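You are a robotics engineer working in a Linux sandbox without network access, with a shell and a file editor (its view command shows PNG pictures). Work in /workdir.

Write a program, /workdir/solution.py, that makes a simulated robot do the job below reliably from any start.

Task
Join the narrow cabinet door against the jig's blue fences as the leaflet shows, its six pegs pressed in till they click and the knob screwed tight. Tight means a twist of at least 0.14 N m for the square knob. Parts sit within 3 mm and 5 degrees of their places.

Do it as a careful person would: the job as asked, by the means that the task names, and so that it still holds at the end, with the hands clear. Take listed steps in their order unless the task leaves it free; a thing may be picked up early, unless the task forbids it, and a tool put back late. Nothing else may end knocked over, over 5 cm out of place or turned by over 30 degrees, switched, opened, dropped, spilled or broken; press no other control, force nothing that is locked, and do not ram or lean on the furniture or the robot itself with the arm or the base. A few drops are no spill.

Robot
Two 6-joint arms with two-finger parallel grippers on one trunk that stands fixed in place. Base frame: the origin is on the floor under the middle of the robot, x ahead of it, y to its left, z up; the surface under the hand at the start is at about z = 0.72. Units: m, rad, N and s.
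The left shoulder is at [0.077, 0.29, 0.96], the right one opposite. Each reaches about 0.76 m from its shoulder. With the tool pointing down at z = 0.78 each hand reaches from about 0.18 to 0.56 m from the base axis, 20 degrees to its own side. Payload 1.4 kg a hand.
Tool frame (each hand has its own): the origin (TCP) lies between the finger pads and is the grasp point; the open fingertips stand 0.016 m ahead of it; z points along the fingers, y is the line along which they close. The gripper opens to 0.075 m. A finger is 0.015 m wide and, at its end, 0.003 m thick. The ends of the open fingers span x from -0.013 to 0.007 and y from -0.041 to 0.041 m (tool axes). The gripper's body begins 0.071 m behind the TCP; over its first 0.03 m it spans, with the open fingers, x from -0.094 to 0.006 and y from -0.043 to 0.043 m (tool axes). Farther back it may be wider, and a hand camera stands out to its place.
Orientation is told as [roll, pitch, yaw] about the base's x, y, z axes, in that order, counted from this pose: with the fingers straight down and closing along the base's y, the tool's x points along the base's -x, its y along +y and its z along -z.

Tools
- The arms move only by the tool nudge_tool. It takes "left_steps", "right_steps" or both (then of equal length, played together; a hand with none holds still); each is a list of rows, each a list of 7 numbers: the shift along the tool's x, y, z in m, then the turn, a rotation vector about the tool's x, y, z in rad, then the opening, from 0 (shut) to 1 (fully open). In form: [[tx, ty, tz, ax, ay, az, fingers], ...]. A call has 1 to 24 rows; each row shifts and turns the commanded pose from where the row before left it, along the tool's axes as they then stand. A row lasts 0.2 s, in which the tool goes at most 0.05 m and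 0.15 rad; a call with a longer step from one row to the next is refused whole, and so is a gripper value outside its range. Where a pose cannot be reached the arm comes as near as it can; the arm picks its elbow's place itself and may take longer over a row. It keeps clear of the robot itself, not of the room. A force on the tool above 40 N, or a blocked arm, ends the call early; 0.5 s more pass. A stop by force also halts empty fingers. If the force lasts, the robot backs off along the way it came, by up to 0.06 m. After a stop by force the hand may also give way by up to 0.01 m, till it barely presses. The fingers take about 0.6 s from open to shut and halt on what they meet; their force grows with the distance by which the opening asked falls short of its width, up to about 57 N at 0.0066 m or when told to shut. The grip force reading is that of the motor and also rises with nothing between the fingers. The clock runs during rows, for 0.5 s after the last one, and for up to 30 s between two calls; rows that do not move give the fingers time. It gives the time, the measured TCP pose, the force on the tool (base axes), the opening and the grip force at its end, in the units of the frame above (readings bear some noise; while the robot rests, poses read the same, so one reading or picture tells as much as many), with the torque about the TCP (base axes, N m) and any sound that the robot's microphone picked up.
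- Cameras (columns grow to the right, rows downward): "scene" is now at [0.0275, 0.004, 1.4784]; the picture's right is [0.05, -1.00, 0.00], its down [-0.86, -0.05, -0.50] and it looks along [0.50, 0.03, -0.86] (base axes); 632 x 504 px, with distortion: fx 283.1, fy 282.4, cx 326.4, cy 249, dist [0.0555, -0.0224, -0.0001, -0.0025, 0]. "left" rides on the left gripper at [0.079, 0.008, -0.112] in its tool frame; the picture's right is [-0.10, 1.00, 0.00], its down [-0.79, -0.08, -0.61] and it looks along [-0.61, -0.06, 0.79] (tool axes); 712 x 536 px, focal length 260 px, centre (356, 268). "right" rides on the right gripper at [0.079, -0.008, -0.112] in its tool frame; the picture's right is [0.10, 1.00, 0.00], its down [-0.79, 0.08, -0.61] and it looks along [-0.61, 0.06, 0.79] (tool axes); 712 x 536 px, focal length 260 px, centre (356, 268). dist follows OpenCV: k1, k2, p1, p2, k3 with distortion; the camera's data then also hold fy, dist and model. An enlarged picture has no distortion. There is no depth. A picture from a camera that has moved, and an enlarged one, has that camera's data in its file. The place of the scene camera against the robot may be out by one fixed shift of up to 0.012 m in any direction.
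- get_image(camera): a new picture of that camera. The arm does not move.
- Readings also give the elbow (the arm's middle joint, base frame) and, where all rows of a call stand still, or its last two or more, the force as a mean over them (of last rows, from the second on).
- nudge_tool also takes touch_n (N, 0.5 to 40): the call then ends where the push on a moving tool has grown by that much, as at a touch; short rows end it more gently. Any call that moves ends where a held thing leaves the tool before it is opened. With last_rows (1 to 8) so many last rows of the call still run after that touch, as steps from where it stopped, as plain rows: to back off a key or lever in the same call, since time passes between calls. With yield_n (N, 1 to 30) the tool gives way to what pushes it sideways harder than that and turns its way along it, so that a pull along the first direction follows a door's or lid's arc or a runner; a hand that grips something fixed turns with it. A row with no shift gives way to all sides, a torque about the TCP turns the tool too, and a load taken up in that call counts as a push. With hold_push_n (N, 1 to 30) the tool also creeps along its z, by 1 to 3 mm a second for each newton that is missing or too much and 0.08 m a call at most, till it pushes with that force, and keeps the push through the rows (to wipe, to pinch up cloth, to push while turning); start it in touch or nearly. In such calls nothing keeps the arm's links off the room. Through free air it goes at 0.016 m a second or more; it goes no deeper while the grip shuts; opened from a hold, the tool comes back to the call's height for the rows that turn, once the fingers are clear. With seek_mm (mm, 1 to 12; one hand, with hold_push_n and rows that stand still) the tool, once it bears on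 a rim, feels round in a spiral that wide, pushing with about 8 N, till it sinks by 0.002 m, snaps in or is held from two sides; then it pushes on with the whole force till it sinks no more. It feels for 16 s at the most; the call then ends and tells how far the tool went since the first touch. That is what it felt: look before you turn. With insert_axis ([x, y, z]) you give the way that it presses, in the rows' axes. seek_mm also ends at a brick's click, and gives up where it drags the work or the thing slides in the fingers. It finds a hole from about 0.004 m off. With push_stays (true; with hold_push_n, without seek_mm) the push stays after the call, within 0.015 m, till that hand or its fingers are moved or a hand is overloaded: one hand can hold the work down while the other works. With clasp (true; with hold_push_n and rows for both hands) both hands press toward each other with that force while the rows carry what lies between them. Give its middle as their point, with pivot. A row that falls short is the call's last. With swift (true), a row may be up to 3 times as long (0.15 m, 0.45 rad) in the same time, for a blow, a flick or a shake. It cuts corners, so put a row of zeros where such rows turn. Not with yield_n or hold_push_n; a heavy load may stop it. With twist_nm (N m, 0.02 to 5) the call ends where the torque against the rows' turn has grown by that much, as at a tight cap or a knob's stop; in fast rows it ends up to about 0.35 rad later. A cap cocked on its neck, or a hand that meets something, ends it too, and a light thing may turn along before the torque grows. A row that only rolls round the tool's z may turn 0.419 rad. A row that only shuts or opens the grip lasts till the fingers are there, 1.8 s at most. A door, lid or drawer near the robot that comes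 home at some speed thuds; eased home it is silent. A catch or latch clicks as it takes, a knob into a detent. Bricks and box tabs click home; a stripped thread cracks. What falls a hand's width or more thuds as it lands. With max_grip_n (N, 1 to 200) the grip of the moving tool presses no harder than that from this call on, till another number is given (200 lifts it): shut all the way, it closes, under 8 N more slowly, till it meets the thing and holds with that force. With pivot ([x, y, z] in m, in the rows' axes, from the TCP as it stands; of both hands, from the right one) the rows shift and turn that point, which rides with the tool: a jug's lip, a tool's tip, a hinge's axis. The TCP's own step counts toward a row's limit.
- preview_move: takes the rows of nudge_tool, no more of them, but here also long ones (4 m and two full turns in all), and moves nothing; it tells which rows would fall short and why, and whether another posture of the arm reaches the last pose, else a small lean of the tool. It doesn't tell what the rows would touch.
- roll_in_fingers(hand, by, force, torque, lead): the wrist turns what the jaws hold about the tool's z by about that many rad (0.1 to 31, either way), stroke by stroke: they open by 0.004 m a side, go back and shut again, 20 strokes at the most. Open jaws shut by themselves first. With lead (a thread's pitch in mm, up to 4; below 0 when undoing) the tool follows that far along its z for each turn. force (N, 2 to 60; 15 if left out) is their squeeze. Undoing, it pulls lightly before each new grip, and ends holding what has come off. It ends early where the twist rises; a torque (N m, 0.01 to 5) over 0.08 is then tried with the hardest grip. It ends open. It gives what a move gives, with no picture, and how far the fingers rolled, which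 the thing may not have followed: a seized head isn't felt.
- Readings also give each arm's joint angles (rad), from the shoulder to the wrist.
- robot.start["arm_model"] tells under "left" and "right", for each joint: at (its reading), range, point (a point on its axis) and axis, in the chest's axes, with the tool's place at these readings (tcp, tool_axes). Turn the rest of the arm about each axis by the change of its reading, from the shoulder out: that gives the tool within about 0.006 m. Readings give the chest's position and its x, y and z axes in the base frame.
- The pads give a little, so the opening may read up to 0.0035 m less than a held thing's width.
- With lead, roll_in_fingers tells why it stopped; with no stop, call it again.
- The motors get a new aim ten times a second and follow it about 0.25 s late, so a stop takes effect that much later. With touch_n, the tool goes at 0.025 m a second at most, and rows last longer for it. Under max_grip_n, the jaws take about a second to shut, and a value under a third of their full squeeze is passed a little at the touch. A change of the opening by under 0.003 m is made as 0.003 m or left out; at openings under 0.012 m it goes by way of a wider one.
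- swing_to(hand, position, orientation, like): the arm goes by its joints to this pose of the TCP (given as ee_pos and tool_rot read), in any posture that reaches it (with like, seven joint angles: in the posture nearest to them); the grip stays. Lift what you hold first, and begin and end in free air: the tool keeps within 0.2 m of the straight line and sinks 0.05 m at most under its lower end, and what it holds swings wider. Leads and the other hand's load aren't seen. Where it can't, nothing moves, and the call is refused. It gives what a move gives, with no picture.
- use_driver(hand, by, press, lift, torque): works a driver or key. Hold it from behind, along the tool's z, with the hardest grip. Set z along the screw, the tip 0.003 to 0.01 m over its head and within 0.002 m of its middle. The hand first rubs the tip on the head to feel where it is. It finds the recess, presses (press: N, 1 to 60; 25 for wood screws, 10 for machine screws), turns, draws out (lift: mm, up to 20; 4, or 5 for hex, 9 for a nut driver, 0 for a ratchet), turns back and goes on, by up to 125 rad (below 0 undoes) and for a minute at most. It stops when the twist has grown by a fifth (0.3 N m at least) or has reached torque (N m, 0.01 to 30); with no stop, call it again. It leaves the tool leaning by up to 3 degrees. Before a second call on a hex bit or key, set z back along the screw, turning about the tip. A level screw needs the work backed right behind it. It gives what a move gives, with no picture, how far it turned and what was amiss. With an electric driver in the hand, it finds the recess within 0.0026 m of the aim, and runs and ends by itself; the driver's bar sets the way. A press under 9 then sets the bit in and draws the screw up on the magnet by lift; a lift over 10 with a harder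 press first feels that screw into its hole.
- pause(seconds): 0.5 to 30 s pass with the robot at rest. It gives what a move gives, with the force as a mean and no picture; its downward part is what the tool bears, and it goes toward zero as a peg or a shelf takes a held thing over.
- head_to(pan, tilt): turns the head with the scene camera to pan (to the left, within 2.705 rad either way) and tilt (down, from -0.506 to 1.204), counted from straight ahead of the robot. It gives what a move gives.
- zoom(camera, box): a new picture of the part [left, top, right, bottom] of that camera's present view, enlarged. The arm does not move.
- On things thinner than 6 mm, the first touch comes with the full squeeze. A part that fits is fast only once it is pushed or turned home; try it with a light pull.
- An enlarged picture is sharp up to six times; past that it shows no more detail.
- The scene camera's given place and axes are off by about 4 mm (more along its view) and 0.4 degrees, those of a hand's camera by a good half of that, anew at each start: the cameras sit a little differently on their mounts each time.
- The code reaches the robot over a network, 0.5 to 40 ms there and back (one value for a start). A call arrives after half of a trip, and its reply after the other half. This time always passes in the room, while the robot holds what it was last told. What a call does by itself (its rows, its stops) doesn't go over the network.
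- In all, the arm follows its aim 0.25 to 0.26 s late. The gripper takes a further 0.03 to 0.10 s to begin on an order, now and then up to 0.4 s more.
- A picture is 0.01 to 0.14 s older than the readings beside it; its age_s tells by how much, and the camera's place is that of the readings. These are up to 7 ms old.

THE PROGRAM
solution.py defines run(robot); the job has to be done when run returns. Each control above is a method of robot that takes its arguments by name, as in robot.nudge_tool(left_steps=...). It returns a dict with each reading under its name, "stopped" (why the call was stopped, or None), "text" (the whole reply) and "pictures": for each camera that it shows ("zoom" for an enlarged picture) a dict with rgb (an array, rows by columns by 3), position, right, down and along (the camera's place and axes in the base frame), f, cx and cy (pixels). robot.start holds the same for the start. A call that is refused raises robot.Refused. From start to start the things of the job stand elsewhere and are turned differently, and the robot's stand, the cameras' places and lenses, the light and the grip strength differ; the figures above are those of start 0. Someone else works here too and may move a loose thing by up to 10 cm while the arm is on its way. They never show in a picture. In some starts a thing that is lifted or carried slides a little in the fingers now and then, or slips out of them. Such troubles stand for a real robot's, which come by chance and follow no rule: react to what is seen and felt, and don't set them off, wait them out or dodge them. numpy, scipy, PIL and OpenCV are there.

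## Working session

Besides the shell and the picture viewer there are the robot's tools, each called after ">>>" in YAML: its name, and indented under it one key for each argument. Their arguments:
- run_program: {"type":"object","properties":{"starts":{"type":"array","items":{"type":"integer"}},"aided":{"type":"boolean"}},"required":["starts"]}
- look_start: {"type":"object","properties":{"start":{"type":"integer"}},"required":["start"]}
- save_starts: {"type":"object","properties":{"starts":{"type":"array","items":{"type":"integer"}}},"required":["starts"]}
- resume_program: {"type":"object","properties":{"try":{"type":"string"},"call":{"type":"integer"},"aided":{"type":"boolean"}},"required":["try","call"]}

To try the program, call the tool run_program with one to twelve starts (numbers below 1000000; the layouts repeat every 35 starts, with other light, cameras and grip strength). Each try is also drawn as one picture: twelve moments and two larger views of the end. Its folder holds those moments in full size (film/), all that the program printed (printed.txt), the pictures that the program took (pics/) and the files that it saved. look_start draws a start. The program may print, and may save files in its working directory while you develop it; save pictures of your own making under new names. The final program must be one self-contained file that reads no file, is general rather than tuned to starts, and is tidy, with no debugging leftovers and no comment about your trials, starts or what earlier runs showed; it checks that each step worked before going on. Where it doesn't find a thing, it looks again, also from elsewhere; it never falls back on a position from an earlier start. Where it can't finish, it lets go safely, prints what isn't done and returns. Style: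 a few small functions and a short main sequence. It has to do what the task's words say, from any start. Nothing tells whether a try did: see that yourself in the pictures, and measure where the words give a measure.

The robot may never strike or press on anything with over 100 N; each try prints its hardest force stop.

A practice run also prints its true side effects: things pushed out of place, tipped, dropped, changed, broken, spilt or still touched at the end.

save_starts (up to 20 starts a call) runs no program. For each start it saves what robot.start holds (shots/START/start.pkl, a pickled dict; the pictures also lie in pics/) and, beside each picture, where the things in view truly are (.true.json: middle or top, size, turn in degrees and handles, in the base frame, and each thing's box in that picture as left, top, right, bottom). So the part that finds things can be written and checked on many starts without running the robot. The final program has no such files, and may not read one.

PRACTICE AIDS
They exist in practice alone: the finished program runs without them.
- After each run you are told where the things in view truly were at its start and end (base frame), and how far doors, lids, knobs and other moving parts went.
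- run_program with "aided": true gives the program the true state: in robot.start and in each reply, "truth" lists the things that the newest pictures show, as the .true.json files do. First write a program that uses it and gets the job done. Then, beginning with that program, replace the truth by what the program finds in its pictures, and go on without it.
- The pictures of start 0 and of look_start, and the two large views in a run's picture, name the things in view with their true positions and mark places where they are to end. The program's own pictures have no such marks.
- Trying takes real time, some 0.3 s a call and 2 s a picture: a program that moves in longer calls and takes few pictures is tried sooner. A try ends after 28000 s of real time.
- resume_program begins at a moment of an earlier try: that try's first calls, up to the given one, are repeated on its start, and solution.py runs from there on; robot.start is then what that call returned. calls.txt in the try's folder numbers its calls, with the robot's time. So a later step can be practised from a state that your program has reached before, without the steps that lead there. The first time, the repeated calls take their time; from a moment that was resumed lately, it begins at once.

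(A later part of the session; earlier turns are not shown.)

```bash
cd /workdir && cat src/60_carry.py
```

```text
# ---------------------------------------------------------------- picking up and putting down

HOVER = 0.035
SQUEEZE = 35
RESTS = {"peg": [on_side(0.007)], "knob": [np.eye(4), on_side(0.015)]}
TILTS = np.r_[-40, -37, -33, -28, -20:41:10, 45, 50, 54] * DEG
Grip = namedtuple("Grip", "hold width opening cost")


@functools.cache
def pinch(tilt, depth):
    """A point of the pad near its tip and this high above its lowest corner, from the tool's origin."""
    axes = tool_axes(0, tilt)
    corners = np.array([(x, 0, z) for x, z in TIP_SIDES]) @ axes.T / 1000
    level = corners[:, 2].min() + depth
    back, front = sorted((a + (b - a) * (level - a[2]) / (b[2] - a[2]) for a, b in zip(corners, np.roll(corners, 1, 0))
                          if (a[2] < level) != (b[2] < level)), key=lambda end: end @ axes[:, 2])
    return front + (back - front) * min(0.5, 0.007 / norm(back - front))


def hand_at(point, across, tilt, depth):
    """The hand with its pads at the point, closing along the line across, and tilted about that line."""
    ahead = np.cross(across, UP) / norm(across[:2])
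    axes = np.c_[ahead, across, np.cross(ahead, across)]
    return pose(point - axes @ pinch(tilt, depth), axes @ tool_axes(0, tilt))


def level_line(yaw):
    return np.array([np.cos(yaw), np.sin(yaw), 0])


def on_head(thing):
    return thing.kind == "peg" and thing.pose[2, 2] < -0.93


def peg_spots(peg):
    """Where the fingers may meet a peg: point, the line along which they close, its width, the pads' depth, a cost.

    Standing pegs are taken first, while holes within the same arm's reach are left.
    """
    if abs(peg.pose[2, 2]) > 0.93:
        return [(peg.place + 0.001 * UP, level_line(k * 15 * DEG), 0.014, 0.004, -4 * peg.pose[2, 2]) for k in range(24)]
    lines = [level_line(np.arctan2(peg.pose[0, 2], -peg.pose[1, 2]) + k * 15 * DEG) for k in range(24)]
    spots = [(apply(peg.pose, (0, 0, 0.0036)), lines[k], 0.014, 0.0056, 0) for k in (0, 12)]
    if abs(peg.pose[2, 2]) < 0.25:
        spots += [(apply(peg.pose, (0, 0, -0.006)), lines[k], 0.022, 0.0056, 12) for k in (6, 18)]
        spots += [(peg.place, lines[k], 0.018, 0.0056, 15 + abs(wrap(k, 12))) for k in range(24) if 0 < abs(wrap(k, 12)) < 5]
    if peg.place[2] > DOOR_TOP - 0.003:
        spots += [(peg.place, lines[k], 0.014, depth, 22 - 2500 * depth) for k in (0, 12) for depth in (0.0045, 0.003, 0.0015, 0.0005)]
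    return spots


def part_spots(part):
    """The same for the other things; one that does not lie flat may also be taken with less of the pads."""
    spots = {"stile": [((0, y, 0.01), 0, 0.042, 0.007, abs(y) * 40) for y in (0, -0.025, 0.025, -0.06, 0.06)],
             "panel": [((0, y, 0.01), 0, 0.058, 0.0075, abs(y) * 30) for y in (0, -0.02, 0.02)],
             "rail": [((0, 0, 0.01), 90, 0.04, 0.007, 0), ((0, 0, 0.0165), 0, 0.046, 0.003, 7)],
             "knob": [((0, 0, 0.021), yaw, 0.03, 0.007, 0) for yaw in (0, 90)]}[part.kind.split()[-1]]
    skews = (0,) if part.kind in ("stile", "panel") else (0, -15, 15, -30, 30)
    return [(apply(part.pose, point), part.pose[:3, :3] @ level_line((yaw + flip + skew) * DEG), width + abs(skew) / 2000,
             depth - less, cost + (skew != 0) * 15 + abs(skew) / 5 + 1000 * less)
            for point, yaw, width, depth, cost in spots for flip in (0, 180) for skew in skews
            for less in ((0,) if lies_flat(part.pose) or depth < 0.005 else (0, 0.004))]


def grips_of(thing):
    back, (spots, play) = inverse(thing.pose), (peg_spots, 0.007) if thing.kind == "peg" else (part_spots, 0.011)
    tilts = TILTS[np.abs(TILTS - 0.1) > 0.4] if on_head(thing) else TILTS
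    return [Grip(back @ hand_at(point, across, tilt, depth), width, width + play, cost + (tilt - 0.3) ** 2 / 2)
            for point, across, width, depth, cost in spots(thing) if abs(across[2]) < 0.7 for tilt in tilts]


def strain(bench, arm, tools, opening, ignore):
    """A cost for having the hand at each of these poses: endless out of reach or in collision."""
    costs = np.full(len(tools), np.inf)
    wrists = apply(tools, [(-0.044, 0, -0.19)])[:, 0]
    some = np.flatnonzero((norm(wrists - arm.pivots[0]) < 0.64) & (tools[:, 2, 2] < -0.4) & (tools[:, 2, 0] < 0.67))
    if len(some):
        q, miss = arm.solve(tools[some])
        some, q = some[miss < 3e-4], q[miss < 3e-4]
    if len(some):
        above, miss = arm.solve(shifted(tools[some], (HOVER + 0.01) * UP), q, 6)
        some, q, above = some[miss < 3e-4], q[miss < 3e-4], above[miss < 3e-4]
    if len(some):
        slack = np.minimum(q - arm.limits[0], arm.limits[1] - q)
        wide = [clearance(shifted(tools[some], lift * UP), *hand_points(opening), bench.furniture) - 0.003 for lift in (0, 0.045)]
        wide += [plate_gaps(arm, q), plate_gaps(arm, above)]
        gaps = np.minimum(bench.room(tools[some], opening, ignore), np.min(wide, 0) / 6)
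        costs[some] = np.where(gaps > 0, 4 * np.exp(-slack / 0.12).sum(1) + 12 * np.exp(-gaps.clip(0) / 0.001), np.inf)
    return costs


def strains(bench, arm, thing, grips, places):
    """The strain of each grip (rows) with the thing at each place (columns)."""
    costs = np.full((len(grips), len(places)), np.inf)
    for opening in {grip.opening for grip in grips}:
        rows = [k for k, grip in enumerate(grips) if grip.opening == opening]
        tools = places[None] @ np.array([grips[k].hold for k in rows])[:, None]
        costs[rows] = strain(bench, arm, tools.reshape(-1, 4, 4), opening, [thing]).reshape(len(rows), -1)
    return costs


def squared(kind, hold):
    """The hold once the shut fingers have turned the thing square to them; a peg's is then told from above."""
    across = np.arctan2(hold[1, 1], hold[0, 1])
    if kind != "peg":
        return flat(0, 0, 0, -wrap(across, np.pi / 2)) @ hold
    hold = flat(0, 0, 0, np.pi / 2 - across) @ hold
    return hold if hold[0, 2] < 0 else flat(0, 0, 0, np.pi) @ hold


def leaning(kind, hold):
    """A peg that this hold can't lay flat is let go leaning, and topples: that pose, told from the lying one."""
    if kind != "peg":
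        return np.eye(4)
    leans = pose(axes=turn(np.outer((0, 15, -15, 30, -28, 45, 55), (0, DEG, 0))))
    tools = on_side(0.0) @ leans @ hold
    lean = leans[((tools[:, 2, 2] < -0.55) & (tools[:, 2, 0] < 0.65)).argmax()]
    return shifted(lean, (-0.007 - apply(lean, SHAPES["peg"].skin)[:, 0].min(), 0, 0))


class Route:
    """Ways to bring a thing of some kind to one of the goals, if need be by putting it down and taking it anew."""

    def __init__(self, bench, kind, goals, goal_costs=0.0):
        self.bench, self.kind, self.goals = bench, kind, np.array(goals)
        self.goal_costs = goal_costs + bench.whim * RANDOM.random(len(goals))

    def to_goals(self, arm, thing, grips):
        costs = np.full((len(grips), len(self.goals)), np.inf)
        exact = [k for k, grip in enumerate(grips) if grip.cost < 10]
        costs[exact] = strains(self.bench, arm, thing, [grips[k] for k in exact], self.goals)
        others = [other for other in self.bench.loose if other is not thing and other.kind != "holder"]
        return costs + np.where(clearance(self.goals, thing.shape.skin, 0.0, others) > 0, self.goal_costs, np.inf)

    def stops(self, thing):
        """Free places on the table and on the jig's board, and for each what it costs to go on from there."""
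        options = [self.stops_at(thing, rest) for rest in RESTS.get(self.kind, [np.eye(4)])]
        return [np.concatenate(column) for column in zip(*options)]

    def stops_at(self, thing, rest):
        bench = self.bench
        spots = [(x, y, TABLE) for x in np.arange(max(bench.front + 0.02, 0.25), bench.jig.place[0] - 0.03, 0.04)
                 for y in np.arange(-0.2, min(0.21, bench.left - 0.08), 0.05)]
        places = np.array([flat(*spot, yaw) @ rest for spot in spots for yaw in np.arange(12) * 30 * DEG])
        places = places[clearance(places, thing.shape.skin, 0.0, bench.things_but(thing) + bench.furniture) > 0.018]
        if self.kind not in ("peg", "stile"):
            more = np.array([bench.jig.pose @ flat(-0.115, y, BOARD - TABLE, yaw) @ rest
                             for y in np.arange(-0.32, -0.07, 0.04) for yaw in np.arange(12) * 30 * DEG])
            places = np.vstack([places, more[clearance(more, thing.shape.skin, 0.0, bench.things_but(thing, bench.jig)) > 0.012]])
        if not len(places):
            raise Trouble("there is no room to put anything down")
        grips, onward = grips_of(Thing(self.kind, flat(0, 0, TABLE) @ rest)), np.full(len(places), np.inf)
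        for arm in bench.arms:
            costs = self.to_goals(arm, thing, grips).min(1) + [grip.cost for grip in grips]
            best = [k for k in np.argsort(costs)[:8] if costs[k] < np.inf]
            if best:
                there = strains(bench, arm, thing, [grips[k] for k in best], places) + costs[best, None]
                onward = np.minimum(onward, there.min(0))
        return places, np.minimum(onward, 100 + 50 * norm(places[:, :2, 3] - (0.33, 0)))

    def first_grip(self):
        """The arm, thing and grip that begin the easiest way."""
        options = []
        for thing, arm in itertools.product(self.bench.loose, self.bench.arms):
            if thing.kind == self.kind:
                grips = grips_of(thing)
                costs = strains(self.bench, arm, thing, grips, thing.pose[None])[:, 0] + [grip.cost for grip in grips]
                costs += self.bench.whim * RANDOM.random(len(costs))
                best = [k for k in np.argsort(costs)[:40] if costs[k] < np.inf]
                grips = [self.as_held(grips[k]) for k in best], [grips[k] for k in best]
                if best:
                    options.append((arm, thing, *grips, costs[best], self.to_goals(arm, thing, grips[0]).min(1)))
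        if not options:
            return None
        if min((costs + onward).min() for *_, costs, onward in options) > 18:
            places, onward = self.stops(options[0][1])
            places, onward = places[np.argsort(onward)[:120]], np.sort(onward)[:120]
            for arm, thing, held, _, _, direct in options:
                laid = [grip._replace(hold=leaning(self.kind, grip.hold) @ grip.hold) for grip in held[:12]]
                by_stop = (strains(self.bench, arm, thing, laid, places) + onward).min(1) + 10
                direct[:12] = np.minimum(direct[:12], by_stop)
        arm, thing, _, grips, costs, onward = min(options, key=lambda o: (o[4] + o[5].clip(max=999)).min())
        debug("plan", self.kind, arm.side, (costs + onward.clip(max=999)).min(), costs[(costs + onward.clip(max=999)).argmin()])
        return arm, thing, grips[(costs + onward.clip(max=999)).argmin()]

    def as_held(self, grip):
        if self.kind == "peg" and grip.cost >= 10:
            return grip
        return grip._replace(hold=squared(self.kind, grip.hold), cost=0)

    def fetch(self):
        """Gives the arm that then holds such a thing, and the goal that it reaches best."""
        for _ in range(10):
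            thing = self.bench.any(self.kind)
            first = self.first_grip()
            if first is None:
                draw_out(self.bench, thing)
            if first is None or not pick(self.bench, *first):
                continue
            arm, thing, grip = first
            held = [self.as_held(grip)._replace(hold=arm.hold)]
            costs = self.to_goals(arm, thing, held)[0]
            if costs.min() < 18:
                return arm, self.goals[costs.argmin()]
            places, onward = self.stops(thing)
            places = places @ leaning(self.kind, arm.hold)
            onward = onward + strains(self.bench, arm, thing, held, places)[0]
            if costs.min() < onward.min() + 10:
                return arm, self.goals[costs.argmin()]
            put_down(self.bench, arm, places[onward.argmin()] if onward.min() < np.inf else arm.origin)
        raise Trouble(f"the {self.kind} could not be brought into reach")


def fingertip_at(point, axes):
    """The hand with the lowest edge of its shut fingers at the point."""
    spots = np.vstack([FINGER_POINTS, FINGER_POINTS * (1, -1, 1)]) @ axes.T
    return pose(point - spots[spots[:, 2] < spots[:, 2].min() + 0.0003].mean(0), axes)


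def fingertip_along(bench, thing, point, way):
    """The arm and its easiest poses for drawing a fingertip from the point along the way, perhaps straightening up."""
    angles = np.array([(yaw, tilt, roll, rise) for yaw in range(-90, 91, 15) for tilt in np.arange(-37.5, 61, 7.5)
                       for roll, rise in [(0, 21), (0, -14), *((roll, 0) for roll in range(-90, 91, 30))]]) * DEG
    tools = np.array([[fingertip_at(point + share * way, tool_axes(yaw, tilt + share * rise, roll)) for share in (0, 0.5, 1)]
                      for yaw, tilt, roll, rise in angles])

    def costs_for(arm):
        costs = strain(bench, arm, tools[:, 0], 0.0, [])
        costs[costs < np.inf] += strain(bench, arm, tools[costs < np.inf, 1:].reshape(-1, 4, 4), 0.0, [thing]).reshape(-1, 2).sum(1)
        return costs / 3 + np.abs(angles) @ (0, 2, 2, 8) + 2 * (arm is not bench.active)

    arm, best = bench.easiest(costs_for)
    return arm, tools[best]


def ways_out(bench, thing):
    """Shifts that would bring the thing to where a grip reaches it; the best first."""
    ways = np.vstack([ring(radius, 0, corners=12)[1:] for radius in (0.012, 0.03, 0.05, 0.07, 0.09)][thing.kind != "peg":])
    starts = np.array([flat(*thing.place, np.arctan2(y, x)) @ on_side(0.002) if on_head(thing) else thing.pose for x, y, _ in ways])
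    others = bench.things_but(thing) + bench.furniture
    grips = [grip for grip in grips_of(Thing(thing.kind, starts[0])) if grip.cost < 17]
    free = np.all([clearance(shifted(starts, share * ways), thing.shape.skin, 0.0, others) > share * (0.25 * norm(ways)).clip(max=0.01)
                   for share in (0.3, 0.6, 1)], 0)
    costs = np.min([strains(bench, arm, thing, grips, shifted(starts, ways)) for arm in bench.arms], 0)
    costs = (costs + [[grip.cost / 2] for grip in grips]).min(0)
    costs = np.where(free, costs + (150 if thing.kind == "peg" else 20) * norm(ways) + bench.whim * RANDOM.random(len(ways)), np.inf)
    return [ways[k] for k in np.argsort(costs)[:4] if costs[k] < np.inf]


def touches(thing, ways):
    """How a fingertip may move the thing: where it starts, its way, and how hard it presses down; the surest first.

    It pushes a part from behind or drags it by its top, rolls a lying peg, and topples one that is on its head.
    """
    top = apply(thing.pose, thing.shape.skin)[:, 2].max() - 0.012 * (thing.kind == "knob rail")
    options = {"peg": [("top", -0.003)], "knob": [("top", -0.006)]}.get(thing.kind, [("side", 0.005), ("side", 0.012), ("top", -0.012), ("top", 0.012)])
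    for (face, gap), way in itertools.product([("side", 0.012)] if on_head(thing) else options, ways):
        along = way / norm(way)
        if face == "top":
            yield np.r_[thing.place[:2], top + 0.003] + gap * along, *((0.014 * along, 4) if thing.kind == "peg" else (way, 9))
        else:
            line = np.r_[thing.place[:2], top - (0.005 if on_head(thing) else 0.01)] - np.outer(np.arange(0, 0.2, 0.001), along)
            edge = line[(thing.shape.distance(apply(inverse(thing.pose), line)) > 0).argmax()]
            yield edge - gap * along, (0.016 * along if on_head(thing) else way) + gap * along, 0


def draw_out(bench, thing):
    """Moves a thing that no grip reaches with a fingertip, and looks where it has got to."""
    for point, way, push in touches(thing, ways_out(bench, thing)):
        with contextlib.suppress(Trouble):
            arm, tools = fingertip_along(bench, thing, point, way)
            break
    else:
        raise Trouble(f"the {thing.kind} can't be taken")
    planned, arm.opening, bench.focus = thing.pose, 0.0, thing
    bench.travel(arm, in_sight(bench, arm, thing, shifted(tools[0], HOVER * UP)))
    find_again(bench, arm, thing)
    if norm(thing.place - planned[:3, 3]) > 0.008 or abs(thing.pose[2, 2] - planned[2, 2]) > 0.5:
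        return
    lower(arm, shifted(tools[0], thing.place - planned[:3, 3]), force=4, tolerance=0.0007, beyond=0.008 * (push > 0))
    tools = shifted(tools, -arm.miss(tools[0]))
    if push:
        arm.drag(tools[1:], push)
    else:
        arm.move(*tools[1:], pace=0.15, touch_n=12)
    debug("drawn", arm.side, thing.kind, push, way * 1000, round(np.arccos(-tools[0][2, 2]) / DEG), arm.miss(tools[-1]) * 1000, arm.force)
    thing.pose = shifted(thing.pose, (way - arm.miss(tools[-1])) * (0.6, 0.6, 0))
    arm.rise(HOVER)
    if thing.kind == "peg":
        find_again(bench, arm, thing)
    else:
        bench.survey()


def lower(arm, target, point=(0, 0, 0), force=8, tolerance=0.001, beyond=0.0):
    """Straight down till a point that rides on the tool is where the target has it; the last of the way slowly."""
    if not arm.move(shifted(target, 0.007 * UP), pace=0.3, touch_n=16):
        raise Trouble("the hand met something on its way down")
    arm.creep(apply(target, point) - beyond * UP, point, force, tolerance)


def pick(bench, arm, thing, grip):
    """Takes the thing and lifts it; tells False if a close look shows that it lies otherwise than planned."""
    planned = hover(bench, arm, thing, grip)
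    find_again(bench, arm, thing)
    change = twist_to(planned, thing.pose @ grip.hold)
    if norm(change[:3]) > 0.008 or norm(change[3:]) > 0.25:
        return False
    close_on(bench, arm, thing, grip)
    arm.origin = arm.pose @ inverse(arm.hold)
    arm.rise(0.018)
    check_hold(arm)
    return True


def hover(bench, arm, thing, grip):
    """Brings the open hand over the grip, high enough for its camera to see the thing."""
    arm.opening, bench.focus = min(0.075, grip.opening + 0.016 * (thing.kind == "peg")), thing
    bench.travel(arm, in_sight(bench, arm, thing, shifted(thing.pose @ grip.hold, (HOVER + 0.01) * UP)))
    return thing.pose @ grip.hold


def in_sight(bench, arm, thing, tool):
    """The tool's pose, raised if need be till nothing is between its camera and the thing."""
    for lift in np.arange(0, 0.1, 0.015):
        eye, middle = (tool @ arm.mount)[:3, 3] + lift * UP, thing.place + (0.001 if thing.kind == "peg" else 0.015) * UP
        if not hidden(middle[None], eye, bench.things_but(thing))[0]:
            return shifted(tool, lift * UP)
    return tool


def close_on(bench, arm, thing, grip):
    target = thing.pose @ grip.hold
    gaps = [bench.room(target[None], grip.opening + extra, [thing])[0] for extra in (0, 0.005, 0.01)]
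    arm.opening = min(0.075, grip.opening + 0.005 * (np.array(gaps[1:]) > min(gaps[0], 0.002) - 1e-4).sum())
    arm.move(shifted(target, 0.025 * (UP - target[2, 1] * target[:3, 1])))
    if thing.kind == "peg":
        lower(arm, shifted(target, 0.008 * UP))
        bench.look(arm, thing, sliding(0.001, 0.05 * (abs(thing.pose[2, 2]) < 0.93)), apply(thing.pose, thing.shape.points))
        target = thing.pose @ grip.hold
        arm.creep(target[:3, 3], force=4.5)
    else:
        lower(arm, target)
    debug("grasp", arm, thing, target)
    if norm(arm.miss(target)) > 0.004:
        raise Trouble(f"the fingers don't get round the {thing.kind}")
    if arm.force[2] > 4.5:
        arm.ease()
    arm.grip(0.0, max_grip_n=SQUEEZE)
    arm.held, arm.hold, arm.origin = thing, inverse(thing.pose) @ arm.pose, None
    if thing.kind != "peg" or grip.cost < 10:
        arm.hold = squared(thing.kind, arm.hold)
    if thing.kind != "peg":
        thing.pose = arm.pose @ inverse(arm.hold)
    arm.hold = arm.hold @ pose((0, inverse(arm.hold)[1, 3] - inverse(grip.hold)[1, 3], 0))


def find_again(bench, arm, thing, doubt=0.003):
    if thing.kind == "peg":
        return find_peg_again(bench, arm, thing)
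    root = sliding(doubt, 0.8 * doubt / thing.shape.radius) if lies_flat(thing.pose) else tumbling(thing, 0.7 * doubt)
    if bench.look(arm, thing, root) < 0.5:
        raise Trouble(f"the {thing.kind} is not where it was")


def find_peg_again(bench, arm, peg):
    bench.look(arm)
    view = Overview(bench.picture, arm.pose @ arm.mount, gripper_things(arm.pose, arm.width))
    seen = view.peg_near(peg.place, [thing for thing in bench.things if thing is not peg])
    debug("peg", view, peg, seen)
    if seen.match < 0.5:
        raise Trouble("the peg is not where it was")
    if seen.pose[2, 2] * peg.pose[2, 2] > 0.93:
        seen.pose = pose(seen.place, peg.pose[:3, :3])
    peg.pose = seen.pose


def check_hold(arm):
    """Sees how the thing sits in the fingers, and whether it has slid down. A peg is too small to show its distance."""
    if arm.width < 0.003:
        arm.lose()
    thing = Thing(arm.held.kind, inverse(arm.hold))
    picture = arm.picture(apply(arm.pose @ thing.pose, thing.shape.points), 0.008)
    fingers, down = gripper_things(np.eye(4), arm.width), np.r_[-arm.pose[2, :3], 0, 0, 0]
    loose = min(0.03, 0.001 / thing.shape.radius)
    root = spread(0.001, 0.0005, 0.001, 0.4 * loose, max(0.025, loose), max(0.015, 0.5 * loose))
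    if thing.kind == "peg":
        sight = (thing.place - arm.mount[:3, 3]) / norm(thing.place - arm.mount[:3, 3])
        root[:3] -= 0.9 * np.outer(sight, sight @ root[:3])
    scales = np.array([1, 2, 2, 3, 3, 4, 6])
    fits = [Fit([picture], np.eye(4), arm.mount, FIXED, [(thing, np.c_[root * scale, down * 0.001 * (scale - 1)])],
                fingers).search().refine() for scale in scales]
    fit = fits[np.argmax([fit.matches[0] for fit in fits] - 0.01 * scales - (0.12 if thing.kind == "peg" else 0.03) * (scales > 1))]
    debug("hold", fit, arm, thing)
    if fit.matches[0] > 0.55:
        arm.hold = inverse(fit.poses()[1])


def put_down(bench, arm, goal):
    thing = arm.held
    bench.travel(arm, shifted(goal @ arm.hold, (HOVER - 0.01) * UP))
    check_hold(arm)
    bench.look(arm)
    target, middle = goal @ arm.hold, inverse(arm.hold)[:3, 3]
    lower(arm, target, middle, 3, beyond=0.005)
    debug("put", arm, thing, goal)
    thing.pose = shifted(goal, -arm.miss(target, middle) * (1, 1, 0))
    let_go(arm)


def let_go(arm):
    arm.grip(arm.width + 0.008)
    arm.held = arm.origin = None
    arm.rise(HOVER)
```

```bash
cd /workdir && cat src/70_frame.py src/80_pegs.py src/85_knob.py src/89_work.py src/90_main.py
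```

```text
# ---------------------------------------------------------------- joining the frame

Slot = namedtuple("Slot", "kind x y yaw short aside")
SLOTS = [Slot("stile", -0.021, -0.165, 0, np.arange(0.016, 0.12, 0.02), 0.004),
         Slot("rail", -0.065, -0.02, 0, (0.028, 0.04, 0.055), 0.011),
         Slot("panel", -0.065, -0.0925, 0, (0.019, 0.03, 0.045), 0.004),
         Slot("rail", -0.065, -0.165, 0, (0.028, 0.04, 0.055), 0.011),
         Slot("panel", -0.065, -0.2375, 0, (0.019, 0.03, 0.045), 0.004),
         Slot("knob rail", -0.065, -0.31, 0, (0.028, 0.04, 0.055), 0.011),
         Slot("stile", -0.109, -0.165, np.pi, (0.028, 0.04), 0.004)]
Face = namedtuple("Face", "reach floor top opening")
FRONTS = {"stile": Face(0.021, 0.005, 0.019, 0.07), "panel": Face(0.029, 0.003, 0.0113, 0.05),
          "rail": Face(0.0452, 0.003, 0.0114, 0.011)}
SIDES = {"stile": Face(0.165, 0.009, 0.019, 0.013), "panel": Face(0.052, 0.004, 0.0127, 0.013),
         "rail": Face(0.02, 0.009, 0.019, 0.013)}
DOOR_PLAY = sliding(0.002, 0.008)


def home_of(bench, slot):
    return bench.jig.pose @ flat(slot.x, slot.y, BOARD - TABLE, slot.yaw)


def offset(bench, part, slot):
    """How far the part lies beyond and to the left of its place, and by how much it is turned."""
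    x, y, _ = apply(inverse(bench.jig.pose), part.place)
    return x - slot.x, y - slot.y, wrap(heading(part.pose) - heading(bench.jig.pose), np.pi)


def touching(face, way, tilt):
    """The hand's pose, from the middle of a part's foot, with the fingers on the face that is pushed this way."""
    axes = tool_axes(0, tilt)
    fingers = hand_points(face.opening)[0][:2 * len(FINGER_POINTS)] @ axes.T
    floor = fingers[:, 2].min() - face.floor
    low = fingers[fingers[:, 2] < floor + face.top]
    contact = low[low @ way > (low @ way).max() - 0.0008].mean(0)
    return pose(-face.reach * way - (contact[0], contact[1], floor), axes)


def come_beside(bench, part, way, travel, aside=0.0):
    """Lowers the fingers next to the part, so far to the left of its middle. Gives the arm, and its pose when it touches."""
    face, along = (FRONTS if way[0] else SIDES)[part.kind.split()[-1]], bench.jig.pose[:3, :3] @ way
    holds = np.array([touching(face, np.array(way), tilt * DEG) for tilt in (22, 28, 10, 34, 0, 40, -12, 48)])
    askew, across = wrap(heading(part.pose) - heading(bench.jig.pose), np.pi), aside * np.cross(UP, along)
    tools = shifted(pose(part.place + across, bench.jig.pose[:3, :3]) @ holds, np.cross(askew * UP, across - face.reach * along))
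    arm, best = bench.easiest(lambda arm: strain(bench, arm, shifted(tools, -0.005 * along), face.opening, [])
                              + strain(bench, arm, shifted(tools, (travel + 0.004) * along), face.opening, bench.things)
                              + 0.7 * np.arange(len(holds)))
    touch, planned, arm.opening = tools[best], part.pose, face.opening
    bench.travel(arm, shifted(touch, 0.025 * UP - 0.005 * along))
    find_again(bench, arm, part, 0.0005)
    part.pose = planned
    lower(arm, shifted(touch, -0.005 * along))
    debug("beside", arm.side, round(np.arcsin(-touch[2, 0]) / DEG), arm.miss(touch) * -1000)
    return arm, touch


def push(bench, part, way, travel, more, aside=0.0):
    """Pushes the part this far towards a fence; aiming further by some more gives the force."""
    along = bench.jig.pose[:3, :3] @ way
    arm, touch = come_beside(bench, part, way, travel, aside)
    for share in np.linspace(0, 1, int(travel / 0.03) + 2)[1:]:
        arm.move(shifted(touch, (share * travel - 0.004) * along), pace=0.12, touch_n=18)
    arm.shift(arm.miss(shifted(touch, (travel + more) * along)), touch_n=16)
    debug("pushed", arm, twist_to(shifted(touch, travel * along), arm.pose))
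    part.pose = shifted(part.pose, along * np.clip(-arm.miss(touch) @ along, 0, travel) / (2 if aside else 1))
    back = shifted(arm.pose, -0.006 * along)
    arm.move(back, shifted(back, HOVER * UP - 0.01 * along))


def push_forward(bench, part, slot, more):
    """Pushes the part towards the back fence; a stile that is nearly home, at the end that lags."""
    beyond, _, askew = offset(bench, part, slot)
    aside = 0.1 * np.sign(askew) if part.kind == "stile" and abs(askew) > 0.003 and -beyond < 0.003 + 0.165 * abs(askew) else 0.0
    push(bench, part, (1, 0, 0), max(0.0, aside * askew - beyond), more, aside)


def nudge_aside(bench, part, way):
    """The opening fingers shift the part this far to the left."""
    arm, _ = come_beside(bench, part, (0, np.sign(way), 0), 0.0)
    planned = part.pose
    find_again(bench, arm, part, 0.0005)
    gap = clearance(arm.pose[None], *hand_points(arm.width), [part])[0]
    debug("nudge", part.kind, arm.side, way * 1000, gap * 1000)
    narrow = arm.opening
    arm.grip(arm.width + 2 * (gap + abs(way)))
    arm.grip(narrow)
    part.pose = shifted(planned, way * bench.jig.pose[:3, 1])
    arm.rise(0.025)


def gap_behind(bench, part, slot):
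    """How far the part's worse end is from where it belongs, towards the back fence."""
    beyond, _, askew = offset(bench, part, slot)
    return abs(askew) * SIDES[part.kind.split()[-1]].reach - beyond


def slide_home(bench, part, slot):
    """First sideways into line, then forward into the groove, till the head camera shows it in its place."""
    guided = slot.kind.endswith("rail") or slot.yaw
    for count in range(10):
        bench.inspect(part, sliding(0.004, 0.003 / part.shape.radius))
        beyond, left, askew = offset(bench, part, slot)
        debug("offset", part.kind, beyond * 1000, left * 1000, askew / DEG)
        allowed = min(0.0008 + 0.00025 * count, 0.002)
        if beyond < -0.01 and not (-0.0022 if guided else -0.008) < left < 0.002:
            nudge_aside(bench, part, -left + 0.0005)
        elif gap_behind(bench, part, slot) > allowed + 0.0004:
            push_forward(bench, part, slot, min(0.0035 + 0.0015 * count, 0.009))
        elif left < -allowed and not guided:
            nudge_aside(bench, part, -left + 0.0015)
        else:
            return
    raise Trouble(f"the {part.kind} does not go home")


def square_up(bench):
    """Brings the closed frame back against the fences: forward by its front stile, sideways by the stile that lags."""
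    bench.play, stiles = DOOR_PLAY, [(bench.joined[k], SLOTS[k]) for k in (0, len(SLOTS) - 1)]
    for count in range(10):
        bench.inspect(stiles[1][0], sliding(0.002, 0.008))
        lefts = [offset(bench, *stile)[1] for stile in stiles]
        debug("offset", "door", gap_behind(bench, *stiles[1]) * 1000, np.multiply(lefts, 1000), offset(bench, *stiles[1])[2] / DEG)
        allowed, more = min(0.0012 + 0.0002 * count, 0.0022), min(0.006 + 0.002 * count, 0.014)
        if gap_behind(bench, *stiles[1]) > allowed:
            push_forward(bench, *stiles[1], more)
        elif min(lefts) < -allowed:
            push(bench, stiles[np.argmin(lefts)][0], (0, 1, 0), -min(lefts), more + 0.002)
        else:
            return
    raise Trouble("the door does not stay at the fences")


def lined_up(bench, slot):
    """The part that already lies on the board in front of this slot, if any."""
    for part in bench.loose:
        beyond, left, askew = offset(bench, part, slot)
        facing = slot.kind != "stile" or np.cos(heading(part.pose) - heading(home_of(bench, slot))) > 0
        if part.kind == slot.kind and facing and lies_flat(part.pose) and abs(part.place[2] - BOARD) < 0.003 and abs(askew) < 0.1:
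            if -slot.short[-1] - 0.01 < beyond < 0.003 and -0.015 < left < 0.004:
                return part
    return None


def join(bench, slot):
    home, part = home_of(bench, slot), lined_up(bench, slot)
    if part is None:
        flips = (0,) if slot.kind == "stile" else (0, np.pi)
        goals = [shifted(home, bench.jig.pose[:3, :3] @ (-short, -slot.aside, 0)) @ flat(0, 0, 0, flip)
                 for short in slot.short for flip in flips]
        arm, goal = Route(bench, slot.kind, goals, 20 * np.repeat(slot.short, len(flips))).fetch()
        part = arm.held
        put_down(bench, arm, goal)
    slide_home(bench, part, slot)
    bench.loose.remove(part)
    bench.joined.append(part)

# ---------------------------------------------------------------- the pegs

HOLES = [(x, y) for y in (-0.31, -0.165, -0.02) for x in (-0.03, -0.1)]
PEG_TIP = np.array([0, 0, -0.017])


def bring_over(bench, arm, goal, part, spot, tip):
    """Brings the held thing's tip to just above a spot of the part. Gives the spot, and the tip in the tool's frame."""
    above = pose(apply(part.pose, spot) + 0.005 * UP - tip, goal[:3, :3])
    bench.travel(arm, shifted(above @ arm.hold, 0.018 * UP))
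    bench.look(arm, part, sliding(0.001, 0.003))
    check_hold(arm)
    point = apply(inverse(arm.hold), tip)
    lower(arm, pose(apply(part.pose, spot) + 0.005 * UP - tip, goal[:3, :3]) @ arm.hold, point)
    if not bench.look(arm, part, sliding(0.0007, 0.002), apply(part.pose, spot) + np.outer((0, 0.015), UP)):
        raise Trouble(f"the {part.kind} is not where it was")
    return apply(part.pose, spot), point


def fit_in(bench, kind, part, spot, tip, depth, force):
    """Fetches a thing and lets its tip down past the spot; where it bears on the rim, it tries again close by."""
    goals = [flat(*apply(part.pose, spot) - tip - (depth + 0.002) * UP, k * 15 * DEG) for k in range(24)]
    arm, goal = Route(bench, kind, goals).fetch()
    for aside in (0, 0.002, -0.002, 0, 0.0038, -0.0038):
        rim, point = bring_over(bench, arm, goal, part, spot, tip)
        aim = rim + aside * np.cross(UP, arm.pose[:3, 1])
        if aside:
            arm.creep(aim + 0.003 * UP, point, force)
        arm.creep(aim - depth * UP, point, force)
        debug("depth", kind, round(np.arcsin(-arm.pose[2, 0]) / DEG), aside, (rim - arm.bearing(point)) * 1000, arm.force)
        if rim[2] - arm.bearing(point)[2] > 0.003:
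            arm.origin = None
            return arm
        arm.ease()
    raise Trouble(f"the {kind} does not go into its place")


def hover_over(bench, peg, stile, mouth):
    """Brings a hand over the peg in this hole, to where it sees its height. Gives the arm and the grip."""
    seated = pose(apply(stile.pose, mouth) + 0.005 * UP)
    grips = [grip for grip in grips_of(Thing("peg", seated)) if -0.1 < -grip.hold[2, 0] < 0.72]
    arm, best = bench.easiest(lambda arm: strains(bench, arm, peg, grips, seated[None])[:, 0] + [grip.cost for grip in grips])
    peg.pose = shifted(seated, 0.004 * UP)
    hover(bench, arm, peg, grips[best])
    return arm, grips[best]


def peg_height(bench, arm, peg, stile, mouth):
    """How far the head of the peg in this hole stands off the stile."""
    for guess, lean, enough in ((0.001, 0.01, 0.62), (0.005, 0.05, 0.62), (0.008, 0.08, 0.62), (0.0, 0.01, 0.5)):
        peg.pose = pose(apply(stile.pose, mouth) + (0.005 + guess) * UP)
        root = spread(0.0004 + 0.012 * lean, 0.0004 + 0.012 * lean, 0.0025, lean, lean, 0)
        if bench.look(arm, peg, root, apply(peg.pose, peg.shape.points)) > enough:
            debug("proud", (peg.place[2] - 0.005 - DOOR_TOP) * 1000, np.arccos(peg.pose[2, 2]) / DEG)
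            return peg.place[2] - 0.005 - DOOR_TOP
    raise Trouble("the peg is not in its hole")


def press(arm, stile, mouth, force):
    """Presses the held peg down its hole and lets go. Tells whether it clicked."""
    arm.grip(0.0, max_grip_n=200)
    clicked = arm.creep(apply(stile.pose, mouth) - 0.03 * UP, apply(inverse(arm.hold), PEG_TIP), force)
    debug("clicked", clicked, arm.force)
    arm.ease()
    let_go(arm)
    return clicked


def set_peg(bench, hole):
    """Presses a peg into the hole till it clicks. A hand that lies far over only starts it, and takes it anew."""
    square_up(bench)
    place = apply(bench.jig.pose, (*hole, DOOR_TOP - TABLE))
    stile, mouth = min(((part, mouth) for part in bench.joined for mouth in part.shape.holes),
                       key=lambda pair: norm(apply(pair[0].pose, pair[1]) - place))
    peg = next((peg for peg in bench.loose if norm(peg.place - place - 0.007 * UP) < 0.008 and peg.pose[2, 2] > 0.9), None)
    clicked = False
    if peg is None:
        arm = fit_in(bench, "peg", stile, mouth, PEG_TIP, 0.006, 7)
        peg = arm.held
        clicked = press(arm, stile, mouth, 31 if -0.25 < -arm.pose[2, 0] < 0.68 else 10)
    for count in range(4):
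        arm, grip = hover_over(bench, peg, stile, mouth)
        if peg_height(bench, arm, peg, stile, mouth) < (0.0013 if clicked else 0.0005 * count - 0.001 * (count == 0)):
            bench.loose.remove(peg)
            bench.joined.append(peg)
            return
        peg.pose = pose(peg.place)
        close_on(bench, arm, peg, grip)
        clicked = press(arm, stile, mouth, 31) or clicked
    raise Trouble("the peg does not go home")

# ---------------------------------------------------------------- the knob

STUD_FOOT, STUD_TOP = np.array([0, 0, 0.019]), np.array([0, 0, 0.031])
STEP = 15 * DEG
SEATING, FIRM = 0.12, 0.3


def about(place, angle):
    """A clockwise turn about the upright through this place."""
    return flat(*place, -angle) @ pose(-place)


def sweep(bench, arm, knob, tool):
    """Through how many steps the hand can turn the knob from this pose on, and at what strain."""
    costs = strain(bench, arm, np.array([about(knob.place, k * STEP) @ tool for k in range(13)]), 0.055, [knob])
    count = int(np.argmax(np.r_[costs, np.inf] > 7)) - 1
    return count, costs[:count + 1].mean() if count > 0 else np.inf


def best_stroke(bench, knob):
    """The arm, grip and number of steps of the longest easy turn."""
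    grips = [grip._replace(opening=0.055) for grip in grips_of(knob) if grip.cost < 10 and grip.hold[2, 0] <= 1e-6]
    options = [(arm, grip, *sweep(bench, arm, knob, knob.pose @ grip.hold)) for arm in bench.arms for grip in grips]
    return max(options, key=lambda o: min(o[2], 7) + 0.2 * o[2] - 0.3 * o[3] + 3 * o[1].hold[2, 0] + (o[0] is bench.active))[:3]


def knob_height(bench, arm, knob, rail):
    """How far the knob's foot stands off the door."""
    knob.pose = flat(*rail.place[:2], knob.place[2], heading(knob.pose))
    if bench.look(arm, knob, spread(0.002, 0.002, 0.002, 0.01, 0.01, 0.1), apply(knob.pose, knob.shape.points)) < 0.45:
        raise Trouble("the knob is not on its stud")
    return knob.place[2] - DOOR_TOP


def set_knob(bench, rail):
    """Fetches the knob and lets it down over the stud."""
    arm = fit_in(bench, "knob", rail, STUD_TOP, np.zeros(3), 0.012, 4)
    knob = arm.held
    knob.pose = flat(*apply(rail.pose, STUD_FOOT) + 0.0045 * UP, heading(arm.pose @ inverse(arm.hold)))
    arm.ease()
    let_go(arm)
    return knob


def stroke(bench, knob, rail, firm):
    """Takes the knob and turns it once, keeping the door at the fences. Tells whether the twist stopped it."""
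    arm, grip, steps = best_stroke(bench, knob)
    if steps < 1:
        raise Trouble("no hand can turn the knob")
    hover(bench, arm, knob, grip)
    knob_height(bench, arm, knob, rail)
    close_on(bench, arm, knob, grip)
    angle, pace, twist = (min(20 * DEG, steps * STEP), 0.13, FIRM) if firm else (steps * STEP, 0.4, SEATING)
    start, back = arm.pose, (home_of(bench, SLOTS[5])[:3, 3] - rail.place + (0.001 * firm, 0, 0)).clip(-0.005, 0.005) * (1, 1, 0)
    arm.move(*[shifted(about(knob.place, share * angle) @ start, share * back) for share in np.linspace(0, 1, 9)[1:]],
             pace=pace, twist_nm=twist)
    resisted = "torque" in arm.stopped
    knob.pose = about(knob.place, heading(start) - heading(arm.pose)) @ knob.pose
    debug("turned", arm.side, firm, round(wrap(heading(start) - heading(arm.pose)) / DEG), "z", (knob.place[2] - DOOR_TOP) * 1000, back * 1000, resisted)
    let_go(arm)
    return resisted


def screw_knob(bench):
    """Runs the knob down its stud; once it seats, slow strokes tighten it."""
    square_up(bench)
    rail = bench.joined[5]
    knob = next((thing for thing in bench.loose if thing.kind == "knob" and thing.pose[2, 2] > 0.95
                 and norm(thing.place - apply(rail.pose, STUD_FOOT)) < 0.009), None) or set_knob(bench, rail)
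    careful = 0
    for _ in range(70):
        resisted = stroke(bench, knob, rail, careful > 0)
        if resisted and careful and knob_height(bench, bench.active, knob, rail) < 0.0015:
            bench.loose.remove(knob)
            bench.joined.append(knob)
            return
        careful = 2 if resisted else max(0, careful - 1)
    raise Trouble("the knob does not get tight")

# ---------------------------------------------------------------- the job

STEPS = [slot.kind for slot in SLOTS] + ["peg"] * len(HOLES) + ["knob"]


def empty_hands(bench):
    """Puts back what a hand still holds, or else lets it down where it is."""
    for arm in bench.arms:
        if arm.held and arm.origin is not None:
            with contextlib.suppress(Trouble, bench.robot.Refused):
                put_down(bench, arm, arm.origin)
        if arm.held and arm.origin is not None:
            arm.follow(arm.solve(straight(arm.pose, shifted(arm.pose, (TABLE - arm.pose[2, 3]) * UP)), arm.q)[0], 0.1, touch_n=6)
        if arm.held:
            let_go(arm)


def go_on(bench):
    """Joins the next part in the leaflet's order."""
    done = len(bench.joined)
    if done < len(SLOTS):
        join(bench, SLOTS[done])
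    elif done < len(SLOTS) + len(HOLES):
        set_peg(bench, HOLES[done - len(SLOTS)])
    else:
        screw_knob(bench)


def attempt(bench, step):
    """Does a step; after a mishap it looks at the table anew and tries again, less bound to the easiest way."""
    for count in range(12):
        try:
            if count:
                empty_hands(bench)
                bench.survey(by_head=count % 3 > 0)
            bench.whim = 2.0 * np.clip(count - 1, 0, 6)
            return step(bench)
        except (Trouble, bench.robot.Refused, ValueError, IndexError) as trouble:
            debug("trouble")
            reason = trouble
    raise Trouble(reason)


def calibrate(bench):
    for arm in bench.arms:
        bench.calibrate(arm)


def withdraw(bench):
    """Leaves both hands empty and away from the table."""
    for step in (empty_hands, lambda _: bench.use(None)):
        with contextlib.suppress(Trouble, bench.robot.Refused):
            step(bench)

def run(robot):
    try:
        bench = Bench(robot)
    except (Trouble, robot.Refused) as trouble:
        print(f"Nothing is done: {trouble}.")
        return
    try:
        attempt(bench, calibrate)
        while len(bench.joined) < len(STEPS):
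            attempt(bench, go_on)
        attempt(bench, square_up)
    except Trouble as trouble:
        print(f"Stopped, because {trouble}. Not done:", ", ".join(STEPS[len(bench.joined):]) or "the last check against the fences")
    withdraw(bench)
```

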